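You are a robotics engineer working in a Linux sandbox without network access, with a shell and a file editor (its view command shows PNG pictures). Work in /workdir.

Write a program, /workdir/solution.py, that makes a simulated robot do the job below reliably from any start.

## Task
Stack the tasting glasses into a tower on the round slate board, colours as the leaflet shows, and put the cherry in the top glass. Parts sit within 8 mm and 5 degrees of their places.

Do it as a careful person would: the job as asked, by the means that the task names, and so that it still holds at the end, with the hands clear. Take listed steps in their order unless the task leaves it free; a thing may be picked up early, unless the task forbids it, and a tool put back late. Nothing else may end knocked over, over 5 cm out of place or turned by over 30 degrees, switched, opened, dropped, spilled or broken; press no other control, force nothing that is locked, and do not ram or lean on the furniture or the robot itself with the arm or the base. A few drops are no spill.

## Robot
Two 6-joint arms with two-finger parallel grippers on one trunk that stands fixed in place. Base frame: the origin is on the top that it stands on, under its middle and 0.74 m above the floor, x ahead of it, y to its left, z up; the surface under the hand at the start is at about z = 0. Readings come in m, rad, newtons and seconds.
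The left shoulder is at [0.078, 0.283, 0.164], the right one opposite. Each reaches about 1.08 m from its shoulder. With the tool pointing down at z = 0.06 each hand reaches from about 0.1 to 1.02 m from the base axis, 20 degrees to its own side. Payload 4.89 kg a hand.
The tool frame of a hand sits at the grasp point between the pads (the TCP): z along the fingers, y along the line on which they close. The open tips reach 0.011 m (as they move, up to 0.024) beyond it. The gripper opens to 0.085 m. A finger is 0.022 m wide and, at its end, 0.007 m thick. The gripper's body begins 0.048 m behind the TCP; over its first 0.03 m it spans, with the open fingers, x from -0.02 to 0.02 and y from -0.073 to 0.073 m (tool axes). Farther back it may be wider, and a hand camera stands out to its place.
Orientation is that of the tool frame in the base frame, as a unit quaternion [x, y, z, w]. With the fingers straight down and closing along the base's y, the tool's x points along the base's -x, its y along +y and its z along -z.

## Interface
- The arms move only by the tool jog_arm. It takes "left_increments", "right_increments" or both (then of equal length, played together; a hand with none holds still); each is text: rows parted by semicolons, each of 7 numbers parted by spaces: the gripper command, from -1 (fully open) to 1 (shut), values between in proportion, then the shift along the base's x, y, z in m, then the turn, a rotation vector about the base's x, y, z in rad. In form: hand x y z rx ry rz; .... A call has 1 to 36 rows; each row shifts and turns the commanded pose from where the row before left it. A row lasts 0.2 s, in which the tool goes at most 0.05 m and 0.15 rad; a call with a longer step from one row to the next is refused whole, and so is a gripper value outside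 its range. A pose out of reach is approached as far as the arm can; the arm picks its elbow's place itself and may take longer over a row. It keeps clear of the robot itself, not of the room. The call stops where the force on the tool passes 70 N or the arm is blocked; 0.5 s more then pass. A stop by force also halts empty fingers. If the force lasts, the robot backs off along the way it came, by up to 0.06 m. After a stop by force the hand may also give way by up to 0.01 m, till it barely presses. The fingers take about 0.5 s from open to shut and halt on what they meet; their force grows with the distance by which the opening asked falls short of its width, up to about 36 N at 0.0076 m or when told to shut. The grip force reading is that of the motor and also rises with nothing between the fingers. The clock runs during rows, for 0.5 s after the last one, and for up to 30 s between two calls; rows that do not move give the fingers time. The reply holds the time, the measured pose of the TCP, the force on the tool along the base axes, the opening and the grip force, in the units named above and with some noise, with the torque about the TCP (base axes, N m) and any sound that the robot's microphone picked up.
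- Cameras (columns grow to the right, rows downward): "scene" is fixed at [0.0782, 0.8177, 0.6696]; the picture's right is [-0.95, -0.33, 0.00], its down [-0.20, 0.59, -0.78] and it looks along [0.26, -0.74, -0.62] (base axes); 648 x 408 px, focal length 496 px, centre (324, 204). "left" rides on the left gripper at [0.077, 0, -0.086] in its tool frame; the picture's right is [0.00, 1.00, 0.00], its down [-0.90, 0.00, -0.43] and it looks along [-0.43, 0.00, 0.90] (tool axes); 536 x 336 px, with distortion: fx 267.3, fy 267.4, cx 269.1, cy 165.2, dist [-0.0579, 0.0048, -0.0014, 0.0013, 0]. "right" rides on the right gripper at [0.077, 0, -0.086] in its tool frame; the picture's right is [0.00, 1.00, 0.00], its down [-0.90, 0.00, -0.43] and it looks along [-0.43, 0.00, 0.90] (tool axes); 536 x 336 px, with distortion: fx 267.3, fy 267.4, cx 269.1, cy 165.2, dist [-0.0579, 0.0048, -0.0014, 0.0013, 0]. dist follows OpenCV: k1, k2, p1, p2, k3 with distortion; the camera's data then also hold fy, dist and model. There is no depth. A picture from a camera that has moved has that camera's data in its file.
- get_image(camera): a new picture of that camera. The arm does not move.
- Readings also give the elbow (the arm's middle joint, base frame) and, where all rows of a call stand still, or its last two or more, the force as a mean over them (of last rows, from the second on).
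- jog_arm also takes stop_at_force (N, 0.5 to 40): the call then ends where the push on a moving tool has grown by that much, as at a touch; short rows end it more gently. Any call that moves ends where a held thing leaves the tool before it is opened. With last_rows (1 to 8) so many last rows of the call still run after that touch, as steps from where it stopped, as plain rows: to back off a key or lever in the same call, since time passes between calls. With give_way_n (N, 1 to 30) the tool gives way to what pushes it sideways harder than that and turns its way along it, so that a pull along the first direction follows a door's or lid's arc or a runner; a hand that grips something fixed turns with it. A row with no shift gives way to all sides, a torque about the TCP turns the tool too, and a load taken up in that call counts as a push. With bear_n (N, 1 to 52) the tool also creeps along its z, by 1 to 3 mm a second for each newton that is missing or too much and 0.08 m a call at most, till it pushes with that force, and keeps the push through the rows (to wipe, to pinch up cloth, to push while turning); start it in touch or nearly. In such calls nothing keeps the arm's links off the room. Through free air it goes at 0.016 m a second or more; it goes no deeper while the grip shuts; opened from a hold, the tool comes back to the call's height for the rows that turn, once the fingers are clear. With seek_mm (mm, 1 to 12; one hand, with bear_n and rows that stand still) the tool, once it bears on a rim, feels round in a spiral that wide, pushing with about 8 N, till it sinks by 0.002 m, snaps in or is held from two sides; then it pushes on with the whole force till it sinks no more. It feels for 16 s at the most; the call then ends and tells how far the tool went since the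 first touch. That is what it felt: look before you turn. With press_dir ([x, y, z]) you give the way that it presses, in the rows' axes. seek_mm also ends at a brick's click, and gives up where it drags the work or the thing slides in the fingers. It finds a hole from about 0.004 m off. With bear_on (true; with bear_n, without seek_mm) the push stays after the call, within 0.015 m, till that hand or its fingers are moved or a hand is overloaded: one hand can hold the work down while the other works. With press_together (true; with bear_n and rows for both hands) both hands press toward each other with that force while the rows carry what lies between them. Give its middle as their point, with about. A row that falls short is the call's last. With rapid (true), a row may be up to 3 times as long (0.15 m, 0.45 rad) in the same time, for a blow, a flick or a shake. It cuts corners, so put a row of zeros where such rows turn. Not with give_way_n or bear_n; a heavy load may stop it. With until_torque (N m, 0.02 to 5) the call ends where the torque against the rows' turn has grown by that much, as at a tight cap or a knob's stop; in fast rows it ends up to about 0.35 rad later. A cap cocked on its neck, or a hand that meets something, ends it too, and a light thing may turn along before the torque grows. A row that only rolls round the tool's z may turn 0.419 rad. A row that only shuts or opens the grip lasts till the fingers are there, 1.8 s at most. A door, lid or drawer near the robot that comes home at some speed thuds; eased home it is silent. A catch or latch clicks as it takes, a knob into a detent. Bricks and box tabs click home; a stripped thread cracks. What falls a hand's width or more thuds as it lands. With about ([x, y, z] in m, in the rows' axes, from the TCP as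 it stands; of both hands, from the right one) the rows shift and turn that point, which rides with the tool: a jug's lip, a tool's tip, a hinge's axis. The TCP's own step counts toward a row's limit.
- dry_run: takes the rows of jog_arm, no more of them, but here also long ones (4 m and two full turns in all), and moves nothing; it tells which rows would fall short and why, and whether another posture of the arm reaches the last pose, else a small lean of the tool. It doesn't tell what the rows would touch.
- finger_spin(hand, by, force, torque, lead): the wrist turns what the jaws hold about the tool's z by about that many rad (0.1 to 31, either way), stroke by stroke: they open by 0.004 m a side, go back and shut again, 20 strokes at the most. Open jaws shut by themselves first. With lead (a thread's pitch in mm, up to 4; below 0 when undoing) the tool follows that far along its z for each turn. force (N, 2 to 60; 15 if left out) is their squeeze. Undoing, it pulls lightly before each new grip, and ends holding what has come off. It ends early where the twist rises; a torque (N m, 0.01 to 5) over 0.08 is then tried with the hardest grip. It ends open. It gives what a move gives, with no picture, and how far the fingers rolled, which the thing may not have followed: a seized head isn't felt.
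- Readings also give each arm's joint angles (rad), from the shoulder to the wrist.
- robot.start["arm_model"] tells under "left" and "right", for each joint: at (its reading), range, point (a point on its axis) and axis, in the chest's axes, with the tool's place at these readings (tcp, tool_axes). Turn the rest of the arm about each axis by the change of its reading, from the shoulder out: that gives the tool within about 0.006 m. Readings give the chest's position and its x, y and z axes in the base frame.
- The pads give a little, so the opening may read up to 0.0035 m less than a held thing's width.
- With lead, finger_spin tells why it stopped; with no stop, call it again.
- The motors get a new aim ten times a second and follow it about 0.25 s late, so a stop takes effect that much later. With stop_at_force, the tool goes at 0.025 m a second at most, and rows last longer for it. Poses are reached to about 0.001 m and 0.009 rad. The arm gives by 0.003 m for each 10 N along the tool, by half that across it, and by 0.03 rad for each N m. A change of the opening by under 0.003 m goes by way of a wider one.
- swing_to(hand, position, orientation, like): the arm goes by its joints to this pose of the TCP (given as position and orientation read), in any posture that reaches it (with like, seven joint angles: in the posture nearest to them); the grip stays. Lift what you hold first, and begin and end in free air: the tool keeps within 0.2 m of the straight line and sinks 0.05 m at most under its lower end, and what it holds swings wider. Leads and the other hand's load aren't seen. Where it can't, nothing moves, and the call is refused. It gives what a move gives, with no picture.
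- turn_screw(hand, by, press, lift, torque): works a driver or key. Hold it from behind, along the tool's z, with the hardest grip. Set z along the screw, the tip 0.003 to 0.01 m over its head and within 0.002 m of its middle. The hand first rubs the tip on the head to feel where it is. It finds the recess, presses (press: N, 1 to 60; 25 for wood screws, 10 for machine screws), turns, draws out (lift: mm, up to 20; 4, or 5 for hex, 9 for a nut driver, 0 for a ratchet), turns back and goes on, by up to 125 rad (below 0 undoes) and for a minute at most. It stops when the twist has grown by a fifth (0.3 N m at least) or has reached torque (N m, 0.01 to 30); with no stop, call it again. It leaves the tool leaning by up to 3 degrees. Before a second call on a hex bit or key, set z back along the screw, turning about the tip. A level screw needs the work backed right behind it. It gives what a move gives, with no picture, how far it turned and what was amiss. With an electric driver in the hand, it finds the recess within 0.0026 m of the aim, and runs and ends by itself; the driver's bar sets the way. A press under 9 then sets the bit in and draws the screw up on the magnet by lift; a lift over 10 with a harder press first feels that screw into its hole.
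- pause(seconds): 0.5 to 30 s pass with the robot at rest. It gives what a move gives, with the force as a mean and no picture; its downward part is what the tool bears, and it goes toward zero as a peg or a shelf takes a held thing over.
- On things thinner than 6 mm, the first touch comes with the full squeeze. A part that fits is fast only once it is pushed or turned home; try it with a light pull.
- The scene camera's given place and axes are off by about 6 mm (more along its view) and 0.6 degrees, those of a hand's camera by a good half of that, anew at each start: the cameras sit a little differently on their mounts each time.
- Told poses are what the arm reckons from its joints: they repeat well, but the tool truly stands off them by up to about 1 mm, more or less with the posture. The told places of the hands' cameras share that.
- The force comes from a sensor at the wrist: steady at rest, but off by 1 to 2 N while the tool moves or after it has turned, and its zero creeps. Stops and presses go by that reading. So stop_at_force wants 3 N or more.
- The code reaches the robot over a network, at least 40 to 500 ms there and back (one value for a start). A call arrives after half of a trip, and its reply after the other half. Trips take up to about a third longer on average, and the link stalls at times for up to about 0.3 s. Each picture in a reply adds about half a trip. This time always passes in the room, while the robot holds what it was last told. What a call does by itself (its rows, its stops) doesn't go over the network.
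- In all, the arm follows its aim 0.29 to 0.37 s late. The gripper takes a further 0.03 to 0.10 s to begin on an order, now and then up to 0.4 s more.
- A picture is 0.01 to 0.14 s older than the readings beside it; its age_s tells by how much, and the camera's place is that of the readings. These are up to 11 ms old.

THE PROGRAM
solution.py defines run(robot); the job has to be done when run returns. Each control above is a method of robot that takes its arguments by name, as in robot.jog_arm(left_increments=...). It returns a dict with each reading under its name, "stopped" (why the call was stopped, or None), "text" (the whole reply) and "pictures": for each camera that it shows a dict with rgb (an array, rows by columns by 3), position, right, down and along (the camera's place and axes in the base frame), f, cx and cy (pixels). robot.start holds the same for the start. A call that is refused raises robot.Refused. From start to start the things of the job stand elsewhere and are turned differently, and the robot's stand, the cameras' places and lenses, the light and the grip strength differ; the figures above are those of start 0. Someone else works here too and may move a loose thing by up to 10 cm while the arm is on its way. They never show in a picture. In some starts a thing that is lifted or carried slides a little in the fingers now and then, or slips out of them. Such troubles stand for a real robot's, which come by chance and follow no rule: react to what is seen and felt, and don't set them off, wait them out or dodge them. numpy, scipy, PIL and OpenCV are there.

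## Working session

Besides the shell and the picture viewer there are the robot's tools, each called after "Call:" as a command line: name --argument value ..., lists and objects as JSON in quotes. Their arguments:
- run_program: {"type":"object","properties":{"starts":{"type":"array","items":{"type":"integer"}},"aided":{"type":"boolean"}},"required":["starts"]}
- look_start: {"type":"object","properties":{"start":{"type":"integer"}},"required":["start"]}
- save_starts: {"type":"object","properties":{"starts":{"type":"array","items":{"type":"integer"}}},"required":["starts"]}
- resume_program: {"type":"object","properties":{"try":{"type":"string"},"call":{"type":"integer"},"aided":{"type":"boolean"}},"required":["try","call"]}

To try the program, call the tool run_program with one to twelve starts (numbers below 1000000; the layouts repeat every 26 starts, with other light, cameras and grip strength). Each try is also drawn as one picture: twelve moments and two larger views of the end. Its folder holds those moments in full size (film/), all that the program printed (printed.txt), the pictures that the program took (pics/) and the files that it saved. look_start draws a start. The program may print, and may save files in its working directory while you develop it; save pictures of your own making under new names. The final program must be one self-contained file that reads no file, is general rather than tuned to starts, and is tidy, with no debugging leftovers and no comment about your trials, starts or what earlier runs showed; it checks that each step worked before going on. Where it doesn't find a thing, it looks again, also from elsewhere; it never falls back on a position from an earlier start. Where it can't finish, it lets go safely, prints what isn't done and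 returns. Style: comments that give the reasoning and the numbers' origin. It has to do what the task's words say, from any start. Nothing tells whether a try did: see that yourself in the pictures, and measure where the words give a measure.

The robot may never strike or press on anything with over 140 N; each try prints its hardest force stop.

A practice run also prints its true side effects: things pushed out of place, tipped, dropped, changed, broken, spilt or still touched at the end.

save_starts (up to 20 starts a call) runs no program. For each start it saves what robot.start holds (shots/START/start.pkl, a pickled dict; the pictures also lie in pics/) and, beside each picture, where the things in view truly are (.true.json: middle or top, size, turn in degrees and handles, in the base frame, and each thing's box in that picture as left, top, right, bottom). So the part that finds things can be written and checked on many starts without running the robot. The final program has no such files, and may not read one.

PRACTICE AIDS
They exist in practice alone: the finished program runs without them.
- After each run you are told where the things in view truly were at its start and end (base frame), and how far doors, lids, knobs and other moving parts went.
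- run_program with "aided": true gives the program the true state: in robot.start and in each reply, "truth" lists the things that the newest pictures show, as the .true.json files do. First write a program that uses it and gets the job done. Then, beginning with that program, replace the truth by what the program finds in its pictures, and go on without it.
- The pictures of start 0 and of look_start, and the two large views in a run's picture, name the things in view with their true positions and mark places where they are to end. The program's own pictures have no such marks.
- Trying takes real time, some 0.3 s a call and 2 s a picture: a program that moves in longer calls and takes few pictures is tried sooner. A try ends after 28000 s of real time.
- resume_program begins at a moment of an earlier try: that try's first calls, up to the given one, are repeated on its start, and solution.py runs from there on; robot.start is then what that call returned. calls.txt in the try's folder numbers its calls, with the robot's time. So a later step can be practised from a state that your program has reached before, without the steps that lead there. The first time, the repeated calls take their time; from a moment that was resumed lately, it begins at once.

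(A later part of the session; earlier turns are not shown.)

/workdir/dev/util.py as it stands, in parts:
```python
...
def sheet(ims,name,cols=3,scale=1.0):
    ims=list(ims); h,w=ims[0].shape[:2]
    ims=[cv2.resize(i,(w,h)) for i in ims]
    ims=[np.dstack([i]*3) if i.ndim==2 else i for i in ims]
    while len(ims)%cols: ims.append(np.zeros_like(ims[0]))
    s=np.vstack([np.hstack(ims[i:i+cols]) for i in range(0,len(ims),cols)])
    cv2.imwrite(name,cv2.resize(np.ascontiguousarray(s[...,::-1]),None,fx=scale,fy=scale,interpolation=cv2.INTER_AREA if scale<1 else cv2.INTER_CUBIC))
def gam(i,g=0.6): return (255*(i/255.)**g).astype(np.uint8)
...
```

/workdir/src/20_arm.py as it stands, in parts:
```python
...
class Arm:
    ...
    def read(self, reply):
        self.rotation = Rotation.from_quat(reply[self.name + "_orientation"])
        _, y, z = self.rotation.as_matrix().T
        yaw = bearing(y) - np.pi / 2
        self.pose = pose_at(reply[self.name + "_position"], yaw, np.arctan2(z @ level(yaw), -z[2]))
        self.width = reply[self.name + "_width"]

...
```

```bash
cd /workdir && cat src/50_hand.py
```

```text
# ---------------------------------------------------------------------------
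# Taking a thing and putting it down
# ---------------------------------------------------------------------------

# Finger openings: on the way down, gripping (8 mm short of a glass gives the full
# squeeze, 5 mm short of the cherry a milder one), and letting go.
OPENINGS = {"glass": (0.08, 0.04, 0.064), "cherry": (0.045, 0.016, 0.036)}
STEEP = 0.4     # tilted further than this, the hand's camera looks at a glass from the side


def in_hand(thing, pose):
    tool = tool_axes(pose)
    return Thing(thing.kind, (thing.middle - pose[:3]) @ tool, thing.axis @ tool, thing.colour)


def in_room(load, pose):
    tool = tool_axes(pose)
    return Thing(load.kind, pose[:3] + tool @ load.middle, tool @ load.axis, load.colour)


def lowest_tcp(tilt, opening):
    """The height of the TCP over a surface that the finger tips clear by 2.5 mm."""
    return 0.0025 + tip_reach(opening) * np.cos(tilt) + 0.011 * np.abs(np.sin(tilt))


def grasp_pose(thing, yaw, tilt):
    fingers = tool_axes(pose_at(thing.middle, yaw, tilt))[:, 2]
    if thing.kind == "cherry":
        back = (lowest_tcp(tilt, 2 * CHERRY_RADIUS) - CHERRY_HEIGHT / 2) / np.cos(tilt)
        return pose_at(thing.middle - back * fingers, yaw, tilt)
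    if thing.axis[2] > 0.9:
        # The rim goes near the top of upright pads, where it has the most room to slide.
        # Tilted pads gain nothing by reaching that far past the glass.
        depth = np.interp(abs(tilt), [0.25, 0.75], [0.013, -0.004])
        return pose_at(thing.middle + UP * GLASS_HEIGHT / 2 + depth * fingers, yaw, tilt)
    # A glass that is to be turned over is held near its middle, so that it doesn't swing.
    return pose_at(thing.middle + 0.006 * thing.axis * [1, 1, 0] - 0.004 * fingers, yaw, tilt)


class Hands:
    """Moves one thing at a time. A target is a Thing as it is to end up; a lying one may point any way."""

    def __init__(self, mover, eyes):
        self.mover, self.eyes, self.table = mover, eyes, mover.table
        self.failed = []    # (arm, grasp) that came to nothing; others are preferred afterwards

    def shaft_room(self, arm, poses, opening, ignore):
        """The least room on the way straight down to each pose."""
        obstacles, tops = self.mover.surroundings(arm, ignore), np.array([above(pose) for pose in poses])
        return np.min([arm.room(poses + share * (tops - poses), obstacles, opening) for share in (0, 0.3, 1)], axis=0)

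    def put_poses(self, arm, load, target, ignore=None):
        """The free poses in which the load is at the target, and their costs."""
        if load.kind == "cherry":
            # The fingers can't open inside a glass, so the target is where the cherry would lie
            # on a lid: they stop just over the rim, and it drops in from there.
            poses = np.array([grasp_pose(target, yaw, tilt) for yaw in YAWS for tilt in (0, -0.25, 0.25)])
        else:
            held = np.arctan2(-load.axis[2], -load.axis[0])     # the axis's elevation at tilt 0
            wanted = [np.pi / 2] if target.axis[2] > 0.9 else [TAPER, np.pi - TAPER]
            poses = np.array([pose_at(target.middle, yaw, wrap(rise - held)) for yaw in YAWS for rise in wanted])
            poses = shifted(poses, -tool_axes(poses) @ load.middle)
        poses = poses[np.abs(poses[:, 4]) < 1.25]
        if not len(poses):
            return poses, np.zeros(0)
        room = self.shaft_room(arm, poses, OPENINGS[load.kind][2], ignore)
        if target.axis[2] < 0.9:
            # To be stood up next, a lying glass has to be open to a hand that comes from its mouth's side.
            next_grasps = [grasp_pose(Thing("glass", target.middle, axis), bearing(axis), -0.6)
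                           for axis in tool_axes(poses) @ load.axis]
            room = np.minimum(room, self.shaft_room(arm, np.array(next_grasps), FULLY_OPEN, ignore) - 0.005)
        cost = 0.4 * np.abs(poses[:, 4]) - 50 * np.minimum(room, 0.012)
        return arm.unwound(poses)[room > 0], cost[room > 0]

    def plans(self, thing, target):
        """All (cost, arm, grasp, put), best first: upright, roomy, near and with little turning."""
        lying = thing.kind == "glass" and abs(thing.axis[2]) < 0.9
        yaws = bearing(thing.axis) + np.array([0, np.pi]) if lying else YAWS
        plans = []
        for arm, tilt in itertools.product(self.mover.arms, spread(1.05, 0.15) if thing.axis[2] < 0.9
                                           else spread(1.0, 0.25)):
            grasps, wide = arm.unwound([grasp_pose(thing, yaw, tilt) for yaw in yaws]), OPENINGS[thing.kind][0]
            rooms = np.minimum(arm.room(grasps, self.mover.surroundings(arm, thing), wide),
                               self.shaft_room(arm, backed(grasps), wide, thing))
            puts = None
            for grasp, room in zip(grasps[rooms > 0], rooms[rooms > 0]):
                if puts is None or lying:
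                    puts, costs = self.put_poses(arm, in_hand(thing, grasp), target, thing)
                if len(puts):
                    totals = costs + 0.04 * np.abs(puts[:, 3] - grasp[3])
                    cost = (totals.min() + 0.4 * abs(tilt) - 50 * min(room, 0.012) + apart(grasp, arm.base)
                            + 0.03 * abs(grasp[3] - arm.unwound(arm.pose)[3]))
                    cost += sum(0.5 for who, pose in self.failed
                                if who is arm and apart(pose, grasp) < 0.03 and abs(pose[3] - grasp[3]) < 0.7)
                    plans.append((cost, arm, grasp, puts[totals.argmin()]))
        return sorted(plans, key=lambda plan: plan[0])

    def reach(self, thing, targets):
        """Bring a hand over the thing, so that it can go on to one of the targets.
        Returns the arm, the grasp, the pose for putting down and the target, or None."""
        for target in targets:
            refused = []
            for _, arm, grasp, put in self.plans(thing, target):
                if len(refused) > 12:
                    break
                if any(who is arm and np.abs(pose[3:] - grasp[3:]) @ [1, 3] < 0.6 for who, pose in refused):
                    continue
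                refused.append((arm, grasp))
                if self.approach(arm, thing, grasp, put):
                    return arm, grasp, put, target
        return None

    def approach(self, arm, thing, grasp, put):
        """Go over the thing, provided that all the way from there to the put is free as well."""
        mover, over = self.mover, above(backed(grasp))
        ends = [grasp, over, put, above(put)]
        across = trace(arm.unwound([at_height(over, 0.21), at_height(put, 0.21)]), 0.1)
        if not (mover.make_way(arm, [*ends, *across]) or mover.make_way(arm, ends)):
            return False
        arm.asked = OPENINGS[thing.kind][0]
        way = mover.route(arm, over)
        if way is None or not mover.accepts(arm, [*way, backed(grasp), grasp]):
            return False
        self.table.things.remove(thing)
        onward = itertools.islice(mover.free_ways(arm, over, above(put), in_hand(thing, grasp)), 3)
        free = any(mover.accepts(arm, [*way, *carry, put]) for carry in onward)
        self.table.things.append(thing)
        if free:
            mover.go_along(arm, way, BRISK)
        return free

    def refit(self, view, thing, reach):
        """Update a thing's place from a close picture. Returns how far it was off."""
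        evidence = Evidence([view], thing.middle, self.table, thing)

        def best_within(radius):
            if abs(thing.axis[2]) < 0.9:
                return evidence.lying(thing.middle, radius)
            return evidence.standing(thing.kind, thing.middle, radius, thing.axis[2] > 0, thing.middle[2])
        seen = best_within(reach)
        # In dim light or before a dark ground a glass is faint; it then counts if nothing nearby fits better.
        faint = thing.kind == "glass" and 0.3 < seen.score < SURE and seen.score > best_within(0.032).score - 0.02
        if not (seen.score >= SURE or faint) or seen.axis @ thing.axis < 0.9:
            raise Trouble(f"the {thing.colour} {thing.kind} is not where it was")
        shift, ahead = seen.middle - thing.middle, level(view.pose[3])
        if view.pose[4] > STEEP:    # from so low a camera can't judge distance as well as the survey did
            shift -= ahead * (shift @ ahead)
        thing.middle, thing.axis = thing.middle + shift, seen.axis
        return np.linalg.norm(shift)

    def grip(self, arm, thing, grasp):
        """From above the thing: look, go down, look again and close the fingers."""
        mover, (wide, tight, _) = self.mover, OPENINGS[thing.kind]
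        self.failed.append((arm, grasp))
        view, pointing = self.eyes.snap(arm), bearing(thing.axis)
        self.refit(view, thing, 0.01)
        yaw = grasp[3] + (wrap(bearing(thing.axis) - pointing) if abs(thing.axis[2]) < 0.9 else 0)
        grasp = grasp_pose(thing, yaw, grasp[4])
        if (find_things([view], self.table, thing.middle, 0.12)
                and self.shaft_room(arm, np.array([grasp, backed(grasp)]), wide, thing).min() < 0):
            raise Trouble("something now stands in the hand's way")
        way = [at_height(backed(grasp), arm.pose[2] - 0.015), backed(grasp), grasp]
        mover.go_along(arm, straightened(way), FEELING, stop_at_force=6)
        if self.refit(self.eyes.snap(arm), thing, 0.008) > 0.002:
            grasp = grasp_pose(thing, yaw, grasp[4])
            mover.go_along(arm, [grasp], FEELING, stop_at_force=6)
        mover.set_fingers(arm, tight, 2)
        arm.load = arm.gripped = in_hand(thing, arm.pose)
        arm.load.middle[1] = 0      # the fingers centre it
        self.table.things.remove(thing)
        mover.feel_load(arm)
        if arm.width > 2 * SHAPES[thing.kind][1] + 0.004:
            arm.load = None
            raise Trouble(f"the fingers met something wider than a {thing.kind}")
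        self.failed.pop()
        return grasp

    def see_load(self, arm):
        """Look how far the glass has slid in the fingers. Returns the picture."""
        view, backdrop, glass = self.eyes.snap(arm), Table(), in_room(arm.gripped, arm.pose)
        backdrop.board = self.table.board
        seen = Evidence([view], glass.middle, backdrop, glass).held(glass)
        if seen.score > 0.35:
            glass.middle[2] = seen.middle[2]
            arm.load = in_hand(glass, arm.pose)
        else:
            # A clear glass can be hard to make out; the fingers tell whether it is still there.
            self.mover.go_along(arm, [arm.pose], SLOW)
        return view

    def find_footing(self, arm, put, target):
        """Lower a glass until it stands. A picture tells little of how far it has slid toward
        the finger tips, so the whole range is felt through."""
        mover, earlier = self.mover, np.inf
        for _ in range(4):
            put = pose_at(target.middle - tool_axes(put) @ arm.load.middle, *put[3:])
            unslid = (target.middle - tool_axes(put) @ arm.gripped.middle)[2]
            top = max(put[2], unslid + LONGEST_SLIDE) + 0.006
            mover.go_along(arm, [at_height(put, max(arm.pose[2], top)), at_height(put, top)], SLOW)
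            # At 5 mm/s the arm's lag adds under 2 mm, some 5 N, to the touch.
            stopped = mover.follow(arm, [at_height(put, min(put[2], unslid) - 0.008)], CREEP, stop_at_force=3)
            mover.feel_load(arm)
            if not stopped:
                # In a slick grip a glass that stands slides up between the pads unfelt; a picture tells.
                if target.middle[2] < GLASS_HEIGHT:
                    return
                self.see_load(arm)
                if in_room(arm.load, arm.pose).middle[2] > target.middle[2] - 0.004:
                    return
                break
            if "blocked" not in stopped:
                # A touch counts where one was expected, or where one was felt before.
                if np.abs(arm.pose[2] - [put[2], unslid, earlier]).min() < 0.004:
                    return
                earlier = arm.pose[2]
            mover.go_along(arm, [at_height(arm.pose, top)], SLOW)
            self.see_load(arm)
        mover.go_along(arm, [at_height(arm.pose, above(put)[2])], SLOW)
        raise Trouble("the glass finds no footing where it should")

    def set_down(self, arm, put, target):
        """From above the target: lower the load and let go."""
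        if arm.load.kind == "cherry":
            self.mover.go_along(arm, [put], FEELING, stop_at_force=4)
        else:
            self.find_footing(arm, put, target)
        return self.let_go(arm, target)

    def ease(self, arm, target):
        """Move a glass that has just been gripped by a few millimetres, barely lifted, and let go."""
        put = shifted(arm.pose, (target.middle - in_room(arm.load, arm.pose).middle) * [1, 1, 0])
        self.mover.go_along(arm, shifted([arm.pose, put], 0.002 * UP), CREEP)
        self.mover.follow(arm, [shifted(put, -0.002 * UP)], CREEP, stop_at_force=3)
        return self.let_go(arm, target)

    def let_go(self, arm, target):
        """Open the fingers and draw them back. Returns the load as it now rests."""
        mover = self.mover
        placed = Thing(arm.load.kind, target.middle, target.axis, arm.load.colour)
        if abs(target.axis[2]) < 0.9:
            placed.axis = tool_axes(arm.pose) @ arm.load.axis
        arm.load = None
        mover.set_fingers(arm, OPENINGS[placed.kind][2], 2)
        self.table.things.append(placed)
        mover.go_along(arm, [above(arm.pose, 0.075)], LIFTING)
        return placed

    def free_spots(self, thing, near, axis=UP):
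        """A few targets on the bare table, roomy and near a place."""
        height = SHAPES[thing.kind][2] / 2 if axis[2] > 0.9 else LYING_HEIGHT
        spots = grid(np.arange(0.12, 0.6, 0.02), np.arange(-0.6, 0.61, 0.02), [height])
        solids = [s for s in self.table.solids() if s is not thing] + [MAST]
        room = np.min([solid.distance(spots) for solid in solids]
                      + [apart(spots, arm.base) - 0.22 for arm in self.mover.arms], axis=0)
        cost = np.where((room > 0.045) & self.table.holds(spots, 0.12),
                        apart(spots, near) - 4 * np.minimum(room, 0.08), np.inf)
        targets = []
        while len(targets) < 4 and cost.min() < np.inf:
            targets.append(Thing(thing.kind, spots[cost.argmin()], axis))
            cost[apart(spots, targets[-1].middle) < 0.1] = np.inf
        return targets

    def put_aside(self, arm):
        """Set whatever the hand holds down on a free spot."""
        for target in self.free_spots(arm.load, arm.pose):
            puts, costs = self.put_poses(arm, arm.load, target)
            if len(puts):
                put = puts[np.argmin(costs + 0.04 * np.abs(puts[:, 3] - arm.unwound(arm.pose)[3]))]
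                if self.mover.go(arm, above(put)):
                    return self.set_down(arm, put, target)
        raise Trouble("no place to set the load down")

    def abandon(self, arm):
        """The last resort: lower the load where it is until it rests on something, and let go."""
        floor = lowest_tcp(arm.pose[4], arm.width)
        self.mover.follow(arm, [at_height(arm.pose, floor)], 2 * CREEP, stop_at_force=3)
        self.let_go(arm, in_room(arm.load, arm.pose))
```

```bash
cd /workdir && cat src/60_job.py
```

```text
# ---------------------------------------------------------------------------
# The job
# ---------------------------------------------------------------------------

TOP = 9
STEPS = ((0, 1, 2), (3, 4, 5), (6, 7, 8), (TOP,))   # the places that the leaflet's steps 2 to 5 fill
TIERS = (STEPS[0] + STEPS[1], STEPS[2], STEPS[3])
TOWER_RADIUS = 0.09                                 # out to here a glass can stand on the corner glasses
WELL_PLACED, ACCEPTABLE = 0.005, 0.007              # 8 mm are allowed, and the cameras err by 1 to 2
MOST_TROUBLES = 30                                  # some three for each part


class GiveUp(Exception):
    """The job can't be finished."""


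class Job:
    def __init__(self, robot):
        self.robot, self.table = robot, Table()
        self.mover = Mover(robot, self.table)
        self.eyes = Eyes(self.mover)
        self.hands = Hands(self.mover, self.eyes)
        self.colours = []       # for each place in the tower
        self.built = {}         # place -> the glass that stands there
        self.cherry = None      # once it has been seen in the top glass
        self.variants = itertools.count()
        self.focus = None       # where the present step works, and trouble would show

    # -- Finding out how things stand --

    def get_bearings(self):
        """Find board, leaflet, table edges and loose things, and calibrate the cameras on the way."""
        table, views = self.table, []
        for _ in range(3):
            views = self.eyes.survey(next(self.variants))
            if not views:
                continue
            table.board, table.leaflet = find_board(views, table), find_leaflet(views)
            if table.board is not None and table.leaflet is not None and self.calibrate():
                break
        else:
            raise GiveUp("the slate board or the leaflet was not found")
        for view in views:
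            view.aim()
        table.leaflet = find_leaflet(views) or table.leaflet
        table.sides = find_sides(views, table)
        find_things(views, table)

    def calibrate(self):
        for variant in range(2):
            views = [view for arm in self.mover.arms[::-1]
                     for view in self.eyes.circle(self.table.board.rings(), (0.24, 0.33, 0.24, 0.29),
                                                  (0.0, -0.25), variant, [arm])]
            if all(sum(view.arm is arm for view in views) >= 2 for arm in self.mover.arms):
                board = calibrate(views, self.table.board, self.table)
                if board is not None:
                    self.table.board = board
                    return True
        return False

    def read_leaflet(self):
        leaflet = self.table.leaflet
        for distance, aside in ((0.33, 0.0), (0.3, 0.3), (0.3, -0.3), (0.42, 0.0)):
            for view in self.eyes.look_at(leaflet.point(*STEP_ICONS.T), distance, [leaflet.turn + aside], (0.35, 0.55)):
                colours = read_colours(view, leaflet)
                if colours is not None:
                    self.colours = [colour for colour, places in zip(colours, STEPS) for _ in places]
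                    return
        raise GiveUp("the leaflet could not be read")

    def loose(self, kind=None, colour=None):
        return [thing for thing in self.table.things if thing not in self.built.values()
                and kind in (None, thing.kind) and colour in (None, thing.colour)]

    def lacking(self):
        """For each of the COLOURS, whether a glass of it is not accounted for."""
        glasses = [thing.colour for thing in self.table.things if thing.kind == "glass"]
        return np.array([glasses.count(colour) < self.colours.count(colour) for colour in COLOURS])

    def part_missing(self):
        return self.lacking().any() or (self.cherry is None and not self.loose("cherry"))

    def in_tower(self, thing):
        """Whether a thing is a glass that stands in or on the tower, at its place or not."""
        return (thing.kind == "glass" and thing.axis[2] > 0.9
                and apart(thing.middle, self.table.board.middle) < TOWER_RADIUS)

    def look_again(self, near=None, reach=0.0):
        """Replace what is known of the things outside the tower, everywhere or near one place, by a fresh look."""
        views = self.eyes.survey(next(self.variants), near, reach)
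        for thing in self.loose():
            shown = any(sample(view.free, view.project(thing.corners())).mean() > 0.8 for view in views)
            if not self.in_tower(thing) and (near is None or (shown and apart(thing.middle, near) < reach)):
                self.table.things.remove(thing)
        if views:
            find_things(views, self.table, near, reach + 0.05)

    def standing_at(self, views, place, reach=0.012):
        """The glass that fits best near a place in the tower."""
        known = [thing for thing in self.table.things if np.linalg.norm(thing.middle - place) < 0.025]
        evidence = Evidence(views, place, self.table, known[0] if known else None)
        # Other glasses show through it, so a colour that is lacking is favoured.
        return evidence.describe(evidence.standing("glass", place, reach, z=place[2]), 1 + 1.5 * self.lacking())

    def standing_astray(self, views, z):
        """A glass not yet known that stands anywhere on this tier, as one does that has slipped onto it, or None."""
        middle, overhead = np.r_[self.table.board.middle[:2], z], Table()
        overhead.board = self.table.board
        overhead.things = [thing for thing in self.table.things if thing.middle[2] > z + 0.03]
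        spots = middle + grid(*[spread(TOWER_RADIUS, 0.004)] * 2, [0])
        spots = spots[np.all([apart(spots, middle) < TOWER_RADIUS]
                             + [thing.distance(spots) > 0.02 for thing in self.table.things], axis=0)]
        if not len(spots):
            return None
        scores, _ = Evidence(views, middle, overhead).match("glass", spots, np.tile(UP, (len(spots), 1)), 0.0024)
        glass = self.standing_at(views, spots[scores.argmax()], 0.004)
        return glass if glass.score > SURE and glass.seen > 0.8 else None

    def board_moved(self, views, tolerance):
        board = self.table.board
        seen = Evidence(views, board.middle, self.table, board).standing("board", board.middle, 0.008, z=BOARD_TOP / 2)
        return seen.seen > 0.3 and (seen.score < 0.3 or apart(seen.middle, board.middle) > tolerance)

    def tower_disturbed(self, view):
        """Whether a picture that was taken on the way speaks against the board or the glasses on it."""
        glasses = [self.standing_at([view], glass.middle, 0.004) for glass in self.built.values()]
        return self.board_moved([view], 0.005) or any(glass.seen > 0.6 and glass.score < 0.35 for glass in glasses)

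    def inspect_place(self, views, index):
        table, place = self.table, self.table.board.places()[index]
        glass = self.standing_at(views, place)
        if glass.seen < 0.3:
            return
        known = self.built.pop(index, None)
        if known is not None:
            table.things.remove(known)
            if apart(glass.middle, known.middle) < 0.006:
                # Others now tint it or half hide it; it showed better when it was put down.
                glass.colour = known.colour
                glass.middle = known.middle if glass.seen < 0.33 * len(views) else glass.middle
        if glass.score > SURE:
            table.things.append(glass)
            limit = WELL_PLACED if known is None else ACCEPTABLE
            if glass.colour == self.colours[index] and apart(glass.middle, place) < limit:
                self.built[index] = glass

    def inspect_tower(self):
        """Look at the board from all round and take stock of what stands on it. True if all is as thought."""
        table, before = self.table, set(self.built)
        views = self.eyes.circle(table.board.places(), (0.31,) * 4, (0.0, 0.2, -0.2), next(self.variants))
        if len(views) < 2:
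            raise Trouble("the tower can't be seen")
        if self.board_moved(views, 0.003):
            table.board = find_board(views, Table()) or table.board
        for thing in filter(self.in_tower, self.loose()):
            table.things.remove(thing)
        places = table.board.places()
        for tier in TIERS[::-1]:    # from the top down, since the upper glasses hide the lower ones
            for index in tier:
                self.inspect_place(views, index)
            for _ in tier:
                glass = self.standing_astray(views, places[tier[0], 2])
                if glass is None:
                    break
                table.things.append(glass)
        for index in sorted(self.built):    # a glass only counts while all that bear it do
            bearers = np.nonzero((apart(places, places[index]) < 0.04) & (places[:, 2] < places[index, 2] - 0.03))[0]
            if not set(bearers) <= set(self.built):
                del self.built[index]
        self.cherry = self.cherry if TOP in self.built else None
        return set(self.built) == before

    def cherry_in_top(self):
        """The cherry as it shows from straight above the top glass, or None."""
        rest = self.built[TOP].middle + UP * (GLASS_FLOOR + (CHERRY_HEIGHT - GLASS_HEIGHT) / 2)
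        for yaws, tilt in ((YAWS, -0.25), (YAWS[:12], -0.15), (YAWS[12:], -0.4)):
            for view in self.eyes.look_at(rest, 0.22, yaws, [tilt]):
                cherry = Evidence([view], rest, Table()).standing("cherry", rest, 0.008, z=rest[2])
                if cherry.score > 0.57:     # the rims below an empty glass match by up to 0.5
                    return cherry
        return None

    # -- Doing --

    def shift(self, thing, targets, check_tower=False):
        """Move a thing to the first of the targets that can be reached. Returns the arm and the
        thing as put down, or None if no hand can do it."""
        self.focus = thing.middle
        plan = self.hands.reach(thing, targets)
        if plan is None:
            return None
        arm, grasp, put, target = plan
        self.built = {index: glass for index, glass in self.built.items() if glass is not thing}
        grasp = self.hands.grip(arm, thing, grasp)
        try:
            self.mover.go_along(arm, straightened([grasp, backed(grasp), above(backed(grasp))])[1:], LIFTING)
            if not self.mover.go(arm, above(put)):
                raise Trouble(f"no free way for the {thing.kind}")
            if thing.kind == "glass":
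                self.check_target(self.hands.see_load(arm), in_room(arm.load, arm.pose), target, check_tower)
            return arm, self.hands.set_down(arm, put, target)
        finally:
            self.focus = arm.pose[:3]

    def check_target(self, view, held, target, check_tower):
        self.table.things.append(held)      # so that it isn't taken for something new
        try:
            found = find_things([view], self.table, target.middle, 0.07) if target.middle[2] < 0.06 else []
            if any(thing.distance(target.middle) < RIM_RADIUS + 0.003 for thing in found):
                raise Trouble("something stands where the glass is to go")
            if check_tower and self.tower_disturbed(view):
                raise Trouble("the board or the tower has changed")
        finally:
            self.table.things.remove(held)

    def clear_away(self, thing):
        """Stand a thing upright on a free spot or, if the fingers can't get at it, a glass beside it.
        Where the hand can't turn a glass that far in one go, it is first laid down where there is room."""
        glasses = [glass for glass in self.table.things if glass.kind == "glass" and glass is not thing]
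        beside = [glass for glass in glasses if apart(glass.middle, thing.middle) < 0.085
                  and not any(other.distance(glass.middle + UP * GLASS_HEIGHT) < RIM_RADIUS
                              for other in (thing, *glasses))]
        beside.sort(key=lambda glass: (glass in self.built.values(), -apart(glass.middle, self.table.board.middle)))
        for each in (thing, *beside):
            axes = [UP] if each.axis[2] > 0.9 else [UP, level(0.0)] if each.axis[2] > -0.9 else [level(0.0)]
            if self.shift(each, [spot for axis in axes for spot in self.hands.free_spots(each, each.middle, axis)]):
                return self.look_again(self.focus, 0.15)
        raise Trouble(f"no hand can take the {thing.colour} {thing.kind}")

    def place_glass(self, glass, index, check_tower):
        place = self.table.board.places()[index]
        done = self.shift(glass, [Thing("glass", place)], check_tower)
        if done is None:    # no arm reaches both, so it goes by way of the table
            return self.clear_away(glass)
        self.confirm(*done, index)

    def confirm(self, arm, placed, index):
        """Look, from above, whether the glass that the hand has just left stands where it was put."""
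        place = placed.middle
        views = self.eyes.look_at(place, 0.24, YAWS, [-0.25, 0.0]) if arm.pose[4] > STEEP else []
        seen = self.standing_at(views or [self.eyes.snap(arm)], place)
        if seen.score < SURE:
            raise Trouble(f"the {placed.colour} glass does not stand where it was put")
        placed.middle = seen.middle
        if apart(seen.middle, place) > WELL_PLACED:
            raise Trouble(f"the {placed.colour} glass stands off its place")
        self.built[index] = placed

    def place_cherry(self, cherry):
        top = self.built[TOP].middle
        done = self.shift(cherry, [Thing("cherry", top + UP * (GLASS_HEIGHT + CHERRY_HEIGHT) / 2)])
        if done is None:
            return self.clear_away(cherry)
        self.table.things.remove(done[1])
        self.cherry = self.cherry_in_top()
        if self.cherry is None:
            raise Trouble("the cherry does not show in the top glass")
        if apart(self.cherry.middle, self.table.board.middle) > 0.0065:
            self.centre_cherry()

    def centre_cherry(self):
        """A cherry that has rolled to the wall lies 8 to 9 mm off the glass's axis. With the glass
        eased a third of that the other way, both are well within 8 mm of their places."""
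        glass = self.built[TOP]
        target = Thing("glass", self.table.board.places()[TOP] - (self.cherry.middle - glass.middle) * [1, 1, 0] / 3)
        plan = self.hands.reach(glass, [target])
        if plan is not None:
            arm, grasp, _, _ = plan
            del self.built[TOP]
            self.cherry = None
            self.hands.grip(arm, glass, grasp)
            self.confirm(arm, self.hands.ease(arm, target), TOP)

    def find(self, kind, colour):
        """The loose things of a kind; if none is known, table and tower are searched, twice if need be."""
        for _ in range(2):
            if not self.loose(kind, colour):
                self.look_again()
            if not self.loose(kind, colour) and not self.inspect_tower():
                raise Trouble("the tower is not as it was")
        if not self.loose(kind, colour):
            raise GiveUp(f"no {colour} {kind} was found")
        return self.loose(kind, colour)

    def step(self, check_tower):
        """Do the next thing that the leaflet asks for. True once all is done and checked."""
        places = self.table.board.places()
        empty = next((free for step in STEPS if (free := [i for i in step if i not in self.built])), None)
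        if empty is None:
            if self.cherry is None and not self.loose("cherry"):
                self.cherry = self.cherry_in_top()
            if self.cherry is not None:
                self.focus = self.table.board.middle
                return self.inspect_tower()
            self.place_cherry(self.find("cherry", "red")[0])
            return False
        glasses = self.find("glass", self.colours[empty[0]])
        # Whatever has come to be within the tower's space goes first, from the top down.
        strays = [thing for thing in self.loose() if thing.kind != "dish" and thing.distance(places).min() < 0.032]
        if strays:
            glasses = [max(strays, key=lambda thing: thing.middle[2])]
        upright = [glass for glass in glasses
                   if glass.kind == "glass" and glass.axis[2] > 0.9 and glass.colour == self.colours[empty[0]]]
        if not upright:
            self.clear_away(glasses[0])
            return False
        # Each glass goes to the place on its side of the board; the arm that is out goes first.
        pairs = zip(*linear_sum_assignment(apart(np.array([g.middle for g in upright])[:, None], places[empty])))
        busy = min(self.mover.arms, key=lambda arm: apart(arm.pose, self.table.board.middle))
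        glass, index = min(((upright[g], empty[p]) for g, p in pairs),
                           key=lambda pair: apart(pair[0].middle, busy.base))
        self.place_glass(glass, index, check_tower)
        return False

    def free_hands(self):
        """Get both hands empty and up out of the things."""
        for arm in self.mover.arms:
            if arm.load is None and arm.width > arm.asked + 0.002:
                self.mover.set_fingers(arm, min(arm.width + 0.014, FULLY_OPEN))
            self.mover.come_up(arm)
            if arm.load is not None:
                self.hands.put_aside(arm)

    def recover(self):
        """After trouble: see how things stand where it happened, and farther off if a part is gone."""
        self.free_hands()
        if apart(self.focus, self.table.board.middle) < BOARD_RADIUS + 0.1:
            self.inspect_tower()
        self.look_again(self.focus, 0.2)
        if self.part_missing():
            self.look_again()

    def build(self):
        for arm in self.mover.arms:
            self.mover.follow(arm, [at_height(arm.pose, max(arm.pose[2], PARK_HEIGHT))])
        self.get_bearings()
        self.read_leaflet()
        if self.part_missing():
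            self.look_again()
        self.focus, troubles, shaken = self.table.board.middle, 0, False
        for _ in range(2 * MOST_TROUBLES):
            try:
                if shaken:
                    self.recover()
                # Right after a thorough look, a glance on the way is not to overrule it.
                check_tower, shaken = not shaken, False
                if self.step(check_tower):
                    return
            except Trouble as trouble:
                print(f"Looking again: {trouble}")
                troubles, shaken = troubles + 1, True
                if troubles == MOST_TROUBLES:
                    break
        raise GiveUp("too much went wrong")

    def withdraw(self):
        """End with both hands empty and well away from the things."""
        mover = self.mover
        for attempt in range(4):
            try:
                for arm in mover.arms:
                    if attempt >= 2 and arm.load is not None:
                        self.hands.abandon(arm)
                self.free_hands()
                for arm in sorted(mover.arms, key=lambda arm: apart(arm.pose, arm.base), reverse=True):
                    other = mover.other(arm)
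                    if not any(mover.go(arm, rest) for rest in mover.rests_for(other, [other.pose])):
                        raise Trouble(f"no free way for the {arm.name} arm")
                return
            except Trouble as trouble:
                print(f"The hands are not yet drawn back: {trouble}")


def run(robot):
    job = Job(robot)
    try:
        job.build()
        print("The tower stands, with the cherry in the top glass.")
    except Exception as reason:     # whatever it is, the hands still have to let go safely
        print(f"Not done: {reason}. {len(job.built)} of 10 glasses are in place, and the cherry is "
              f"{'' if job.cherry else 'not seen '}in the top glass.")
    job.withdraw()
```

```bash
cd /workdir && sed -n 186,240p runs/030_start312/calls.txt | cut -c1-220; ls runs/030_start312/pics | grep png | sed -n 38,70p | tr '\n' ' '; cat dev/sim.py; cat dev/hook_drop2.py; cat dev/hook_log.py; cat dev/util.py | head -40; cat dev/build.sh dev/ed.py
```

```text
186 337.4 s jog_arm
187 339.9 s jog_arm
188 340.2 s dry_run
189 342.6 s jog_arm
190 342.8 s get_image
191 343.2 s dry_run
192 346.0 s jog_arm
193 346.2 s get_image
194 346.5 s dry_run
195 350.2 s jog_arm
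196 350.3 s get_image
197 350.7 s dry_run
198 354.5 s jog_arm
199 354.7 s get_image
200 356.8 s dry_run
201 364.8 s jog_arm
202 366.0 s jog_arm
203 366.2 s get_image
204 366.6 s dry_run
205 369.2 s jog_arm
206 369.3 s get_image
207 369.7 s dry_run
208 376.0 s jog_arm
209 376.3 s dry_run
210 383.6 s jog_arm
211 383.7 s get_image
212 388.1 s dry_run
213 392.7 s jog_arm
214 392.9 s dry_run
215 398.7 s jog_arm
216 398.9 s get_image
217 399.3 s dry_run
218 401.9 s jog_arm
219 402.2 s get_image
220 402.6 s dry_run
221 406.2 s jog_arm
222 406.4 s get_image
223 409.8 s dry_run
224 413.0 s jog_arm
225 413.2 s get_image
226 413.6 s dry_run
227 417.2 s jog_arm
228 417.4 s get_image
229 417.8 s dry_run
230 421.8 s jog_arm
231 422.2 s dry_run
232 426.8 s jog_arm
233 427.0 s get_image
234 430.4 s dry_run
235 432.4 s jog_arm
236 432.6 s dry_run
237 436.7 s jog_arm
238 436.8 s get_image
239 437.2 s dry_run
240 442.6 s jog_arm
164_right.png 173_left.png 175_left.png 182_left.png 189_left.png 194_left.png 196_left.png 203_left.png 210_left.png 215_left.png 217_left.png 224_left.png 227_left.png 230_left.png 234_left.png 238_left.png 241_left.png 247_right.png 253_left.png 256_left.png 259_left.png 262_left.png 265_left.png 271_right.png 276_right.png 282_left.png 285_left.png 290_left.png 293_left.png 297_left.png 300_left.png 303_left.png 308_right.png # offline planner sandbox: a Job with a fake robot, state taken from a run's picture pickle
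exec(open('dev/off.py').read())
exec(compile(open('src/50_hand.py').read(),'src/50_hand.py','exec')); exec(compile(open('src/60_job.py').read(),'src/60_job.py','exec'))
import re
class Fake:
    start=ST
    class Refused(Exception): pass
    def dry_run(s,**k): return {'text':''}
def job(d,n,things):
    J=Job(Fake()); A,T=setup(d); J.table.board,J.table.leaflet=T.board,T.leaflet
    r=pickle.load(open(f'{d}/p{n:03d}.pkl','rb'))
    for a in J.mover.arms: a.pose,a.width=r['arms'][a.name][:2]
    J.table.things=[Thing('glass',[*p,.03][:3]) if not isinstance(p,int) else Thing('glass',T.board.places()[p]) for p in things]
    return J
def parts(J,arm,poses,opening,load=None,ignore=None):
    poses=np.atleast_2d(poses); slack,upper,fore,head=arm.posture(poses); hand=hand_balls(opening).carried(poses); o=J.mover.other(arm); w=upper+fore+head+hand
    return dict(slack=slack,col=(head+hand).room(arm.column),up=(head+hand).room(upper),fore=hand.room(fore),ocol=w.room(o.column),obody=w.room(o.body()),
      things=arm.room(poses,[s for s in J.table.solids() if s is not ignore],opening,load,False),mast=w.room(MAST))


# ---- dev: let go of loads at random points of the carry, to practise the recovery (aided practice only) ----
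_go=Mover.go; _done=[]; _rng=[]
def _g(s,arm,goal):
    if not _rng: _rng.append(np.random.default_rng(int(abs(_J.robot.start['pictures']['scene']['position'][0])*1e6)))
    if arm.load is not None and len(_done)<5 and _rng[0].random()<0.45:
        way=s.route(arm,goal)
        if way is not None:
            _done.append(1); P=trace(arm.unwound([arm.pose,*way]),CAREFUL)
            n=int(_rng[0].integers(2,max(3,min(12,len(P)-3)))); R=rows_for(arm,P[1:n+3]); t=arm.asked
            txt=";".join(" ".join(f"{v:.6f}" for v in (1-2*(t+(0.022 if i>=n else 0))/FULLY_OPEN,*row)) for i,row in enumerate(R))
            r=s.robot.jog_arm(**{arm.name+'_increments':txt}); arm.read(r); s.set_fingers(arm,t)
            print('INJECT',len(_J.built),n,arm.pose,arm.width); s.feel_load(arm)
    return _go(s,arm,goal)
Mover.go=_g


# ---- dev logging ----
import pickle as _pk, time as _tm, contextlib as _cl, traceback as _tb
np.set_printoptions(suppress=True, linewidth=200, precision=4)
def _d(t): return f"{t.kind}/{t.colour} {t.middle.round(4)} ax{t.axis.round(2)} s{getattr(t,'score',0):.2f} n{getattr(t,'seen',0):.1f}"
def _wrap(cls,name,after):
    f=getattr(cls,name) if isinstance(cls,type) else cls[name]
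    def g(*a,**k):
        r=f(*a,**k); after(r,*a,**k); return r
    setattr(cls,name,g) if isinstance(cls,type) else cls.__setitem__(name,g)
class _R:
    def __init__(s,r): s.r=r; s.start=r.start; s.Refused=r.Refused; s.n=0; s.t=0
    def __getattr__(s,k):
        def f(**kw):
            s.n+=1; r=getattr(s.r,k)(**kw); s.t=r.get('time',s.t); s.last=r
            ex=[l[:160] for l in r['text'].split('\n') if 'sound' in l or 'out of reach' in l or 'short' in l or 'heard' in l]
            if r["stopped"] and "as was asked" in r["stopped"] and not hasattr(_J,"said"): _J.said=1; print("touchtext",r["stopped"])
            if (r['stopped'] and 'as was asked' not in r['stopped']) or ex: print('  STOP',s.n,k,s.t,(r['stopped'] or '')[:80],ex)
            if k=='get_image':
                r['arms']={a.name:(a.pose,a.width,a.load is not None) for a in _J.mover.arms}
                _pk.dump(r,open(f'p{s.n:03d}.pkl','wb'))
            return r
        return f
_wrap(globals(),'find_things',lambda r,*a,**k:[print('  found',_J.robot.n,_d(t)) for t in r])
_wrap(Eyes,'survey',lambda r,s,*a,**k:print('survey',len(r),a,'call',_J.robot.n,'t',_J.robot.t))
def _cal(r,s):
    T=s.table; print('bearings',T.board.middle,np.degrees(T.board.turn).round(1),T.leaflet.foot,np.round(T.sides,3),[(a.mount*1000).round(1) for a in s.mover.arms])
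    _pk.dump(({a.name:a.mount for a in s.mover.arms},(*T.board.middle[:2],T.board.turn),(*T.leaflet.foot[:2],T.leaflet.turn)),open('cal.pk','wb'))
_wrap(Job,'get_bearings',_cal)
_wrap(globals(),'calibrate',lambda r,v,*a:print('calibrate',len(v),r is not None))
_wrap(globals(),'least_squares',lambda r,*a,**k:print(' resid',np.percentile(abs(r.fun),90).round(5)))
_wrap(globals(),'read_colours',lambda r,*a:print('colours',r))
_wrap(Hands,'reach',lambda r,s,t,ts:print('reach',_J.robot.n,_J.robot.t,_d(t),r and (r[0].name,r[1][3:].round(2),r[2].round(3))))
_wrap(Hands,'refit',lambda r,s,v,t,*a:print('  refit',_J.robot.n,round(r*1000,1)))
_wrap(Hands,'see_load',lambda r,s,a:print('  load',_J.robot.n,_d(a.load),round(_H[0].score,2),a.width))
_wrap(Body,'set_fingers',lambda r,s,a,o,*k:print('  fingers',o,a.width,a.pose))
_wrap(Job,'standing_at',lambda r,s,v,p,reach=0:reach or print('  stand',_J.robot.n,np.linalg.norm(s.table.board.places()-p,axis=1).argmin(),_d(r),'off',round(1000*apart(r.middle,p),1)))
_wrap(Job,'standing_astray',lambda r,*a:r and print('  found astray',_J.robot.n,_d(r)))
_wrap(Evidence,'standing',lambda r,s,kind,p,reach,upright=True,z=None:kind!='glass' and z is not None and print('  fit',_J.robot.n,_d(r),round(1000*apart(r.middle,p),1)))
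_H=[0]
_wrap(Evidence,'held',lambda r,*a:_H.__setitem__(0,r))
_init=Job.__init__
def _i(s,r):
    global _J; _J=s; _init(s,r)
Job.__init__=_i
_run=run
def run(robot):
    with open('log.txt','w',buffering=1) as f,_cl.redirect_stdout(f):
        try: _run(_R(robot))
        except Exception: print(_tb.format_exc()); raise
        print('cpu',_tm.process_time())
import pickle,glob,cv2,numpy as np
def load(f):
    r=pickle.load(open(f,'rb')); return list(r['pictures'].values())[0]
def sheet(ims,name,cols=3,scale=1.0):
    ims=list(ims); h,w=ims[0].shape[:2]
    ims=[cv2.resize(i,(w,h)) for i in ims]
    ims=[np.dstack([i]*3) if i.ndim==2 else i for i in ims]
    while len(ims)%cols: ims.append(np.zeros_like(ims[0]))
    s=np.vstack([np.hstack(ims[i:i+cols]) for i in range(0,len(ims),cols)])
    cv2.imwrite(name,cv2.resize(np.ascontiguousarray(s[...,::-1]),None,fx=scale,fy=scale,interpolation=cv2.INTER_AREA if scale<1 else cv2.INTER_CUBIC))
def gam(i,g=0.6): return (255*(i/255.)**g).astype(np.uint8)
def proj(p,X):
    X=np.asarray(X,float)-p['position']; z=X@p['along']; x=X@p['right']/z; y=X@p['down']/z
    k1,k2,p1,p2,k3=p.get('dist',np.zeros(5)); r=x*x+y*y; k=1+k1*r+k2*r*r
    u=p['f']*(x*k+2*p1*x*y+p2*(r+2*x*x))+p['cx']; v=p.get('fy',p['f'])*(y*k+p1*(r+2*y*y)+2*p2*x*y)+p['cy']
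    bad=(z<0.01)|(r>2.2)
    return np.stack([np.where(bad,-99,u),np.where(bad,-99,v)],-1)
def ray(p,uv):
    K=np.array([[p['f'],0,p['cx']],[0,p.get('fy',p['f']),p['cy']],[0,0,1]])
    n=cv2.undistortPoints(np.array(uv,float).reshape(-1,1,2),K,np.array(p.get('dist',np.zeros(5)),float)).reshape(-1,2)
    return n[:,:1]*p['right']+n[:,1:]*p['down']+p['along']
def onz(p,uv,z):
    d=ray(p,uv); return p['position']+d*((z-p['position'][2])/d[:,2:])
#!/bin/bash
# usage: dev/build.sh [hook ...]   (no hook = final program)
cd /workdir; cat src/*.py > solution.py; for h in "$@"; do cat dev/hook_$h.py >> solution.py; done; python3 -c "exec(open('solution.py').read())" && wc -l solution.py
def sub(f,a,b):
    f='/workdir/src/'+[x for x in __import__('os').listdir('/workdir/src') if x.startswith(str(f))][0] if isinstance(f,int) else f
    s=open(f).read(); assert s.count(a)==1,(f,a,s.count(a)); open(f,'w').write(s.replace(a,b))
```

```bash
cd /workdir && python3 -c "
exec(open('dev/util.py').read())
d='runs/030_start312/pics/'
ims=[gam(cv2.imread(d+n+'.png')[...,::-1]) for n in ['215_left','217_left','224_left','241_left','247_right','253_left','256_left','259_left','262_left']]
sheet(ims,'dev/o.png',3,0.85)
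"; grep -n get_image runs/030_start312/calls.txt | sed -n 42,52p; cat dev/off.py
```

```text
171:171 308.4 s get_image
177:177 324.3 s get_image
182:182 329.4 s get_image
184:184 334.8 s get_image
190:190 342.8 s get_image
193:193 346.2 s get_image
196:196 350.3 s get_image
199:199 354.7 s get_image
203:203 366.2 s get_image
206:206 369.3 s get_image
211:211 383.7 s get_image
import sys,pickle,glob,time; sys.path.insert(0,'dev')
from util import sheet,gam
exec(compile(''.join(open(f).read() for f in sorted(glob.glob('src/[1-4]*.py'))),'/tmp/all.py','exec'))
open('/tmp/all.py','w').write(''.join(open(f).read() for f in sorted(glob.glob('src/[1-4]*.py'))))
np.set_printoptions(suppress=True,linewidth=200,precision=4)
ST=pickle.load(open('shots/0/start.pkl','rb'))
def arms(): return {n:Arm(n,ST) for n in ('left','right')}
def view(f,A):
    r=pickle.load(open(f,'rb')); (n,p),=r['pictures'].items()
    for k,v in r['arms'].items(): A[k].pose,A[k].width=v[:2]
    parts=MAST
    for a in A.values(): parts=parts+a.body()+a.column
    v=View(p,A[n],parts); v.truth=r.get('truth'); v.file=f; return v
def tr(views,name):
    for v in views:
        for t in v.truth:
            if name in t['name']: return t
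def setup(d):
    A=arms(); T=Table(); m,b,l=pickle.load(open(d.replace('006','008')+'/cal.pk','rb')); T.board=Board(*b); T.leaflet=Leaflet(*l)
    for k in A: A[k].mount=m[k]
    return A,T
def draw(v,things,S=2,box=None,g=0.6):
    im=cv2.resize((gam(v.picture['rgb'],g)*(0.6+0.4*v.free[...,None])).astype(np.uint8),None,fx=S,fy=S,interpolation=cv2.INTER_CUBIC)
    for t,col in things:
        P,st=outline(t.kind,t.middle[None],t.axis[None],v.position)
        for u in v.project(P[0][np.linalg.norm(st[0],axis=1)>0]): cv2.circle(im,(int((u[0]+.5)*S),int((u[1]+.5)*S)),1 if S>1 else 0,col,-1)
    return im if box is None else im[box[1]*S:box[3]*S,box[0]*S:box[2]*S]
```

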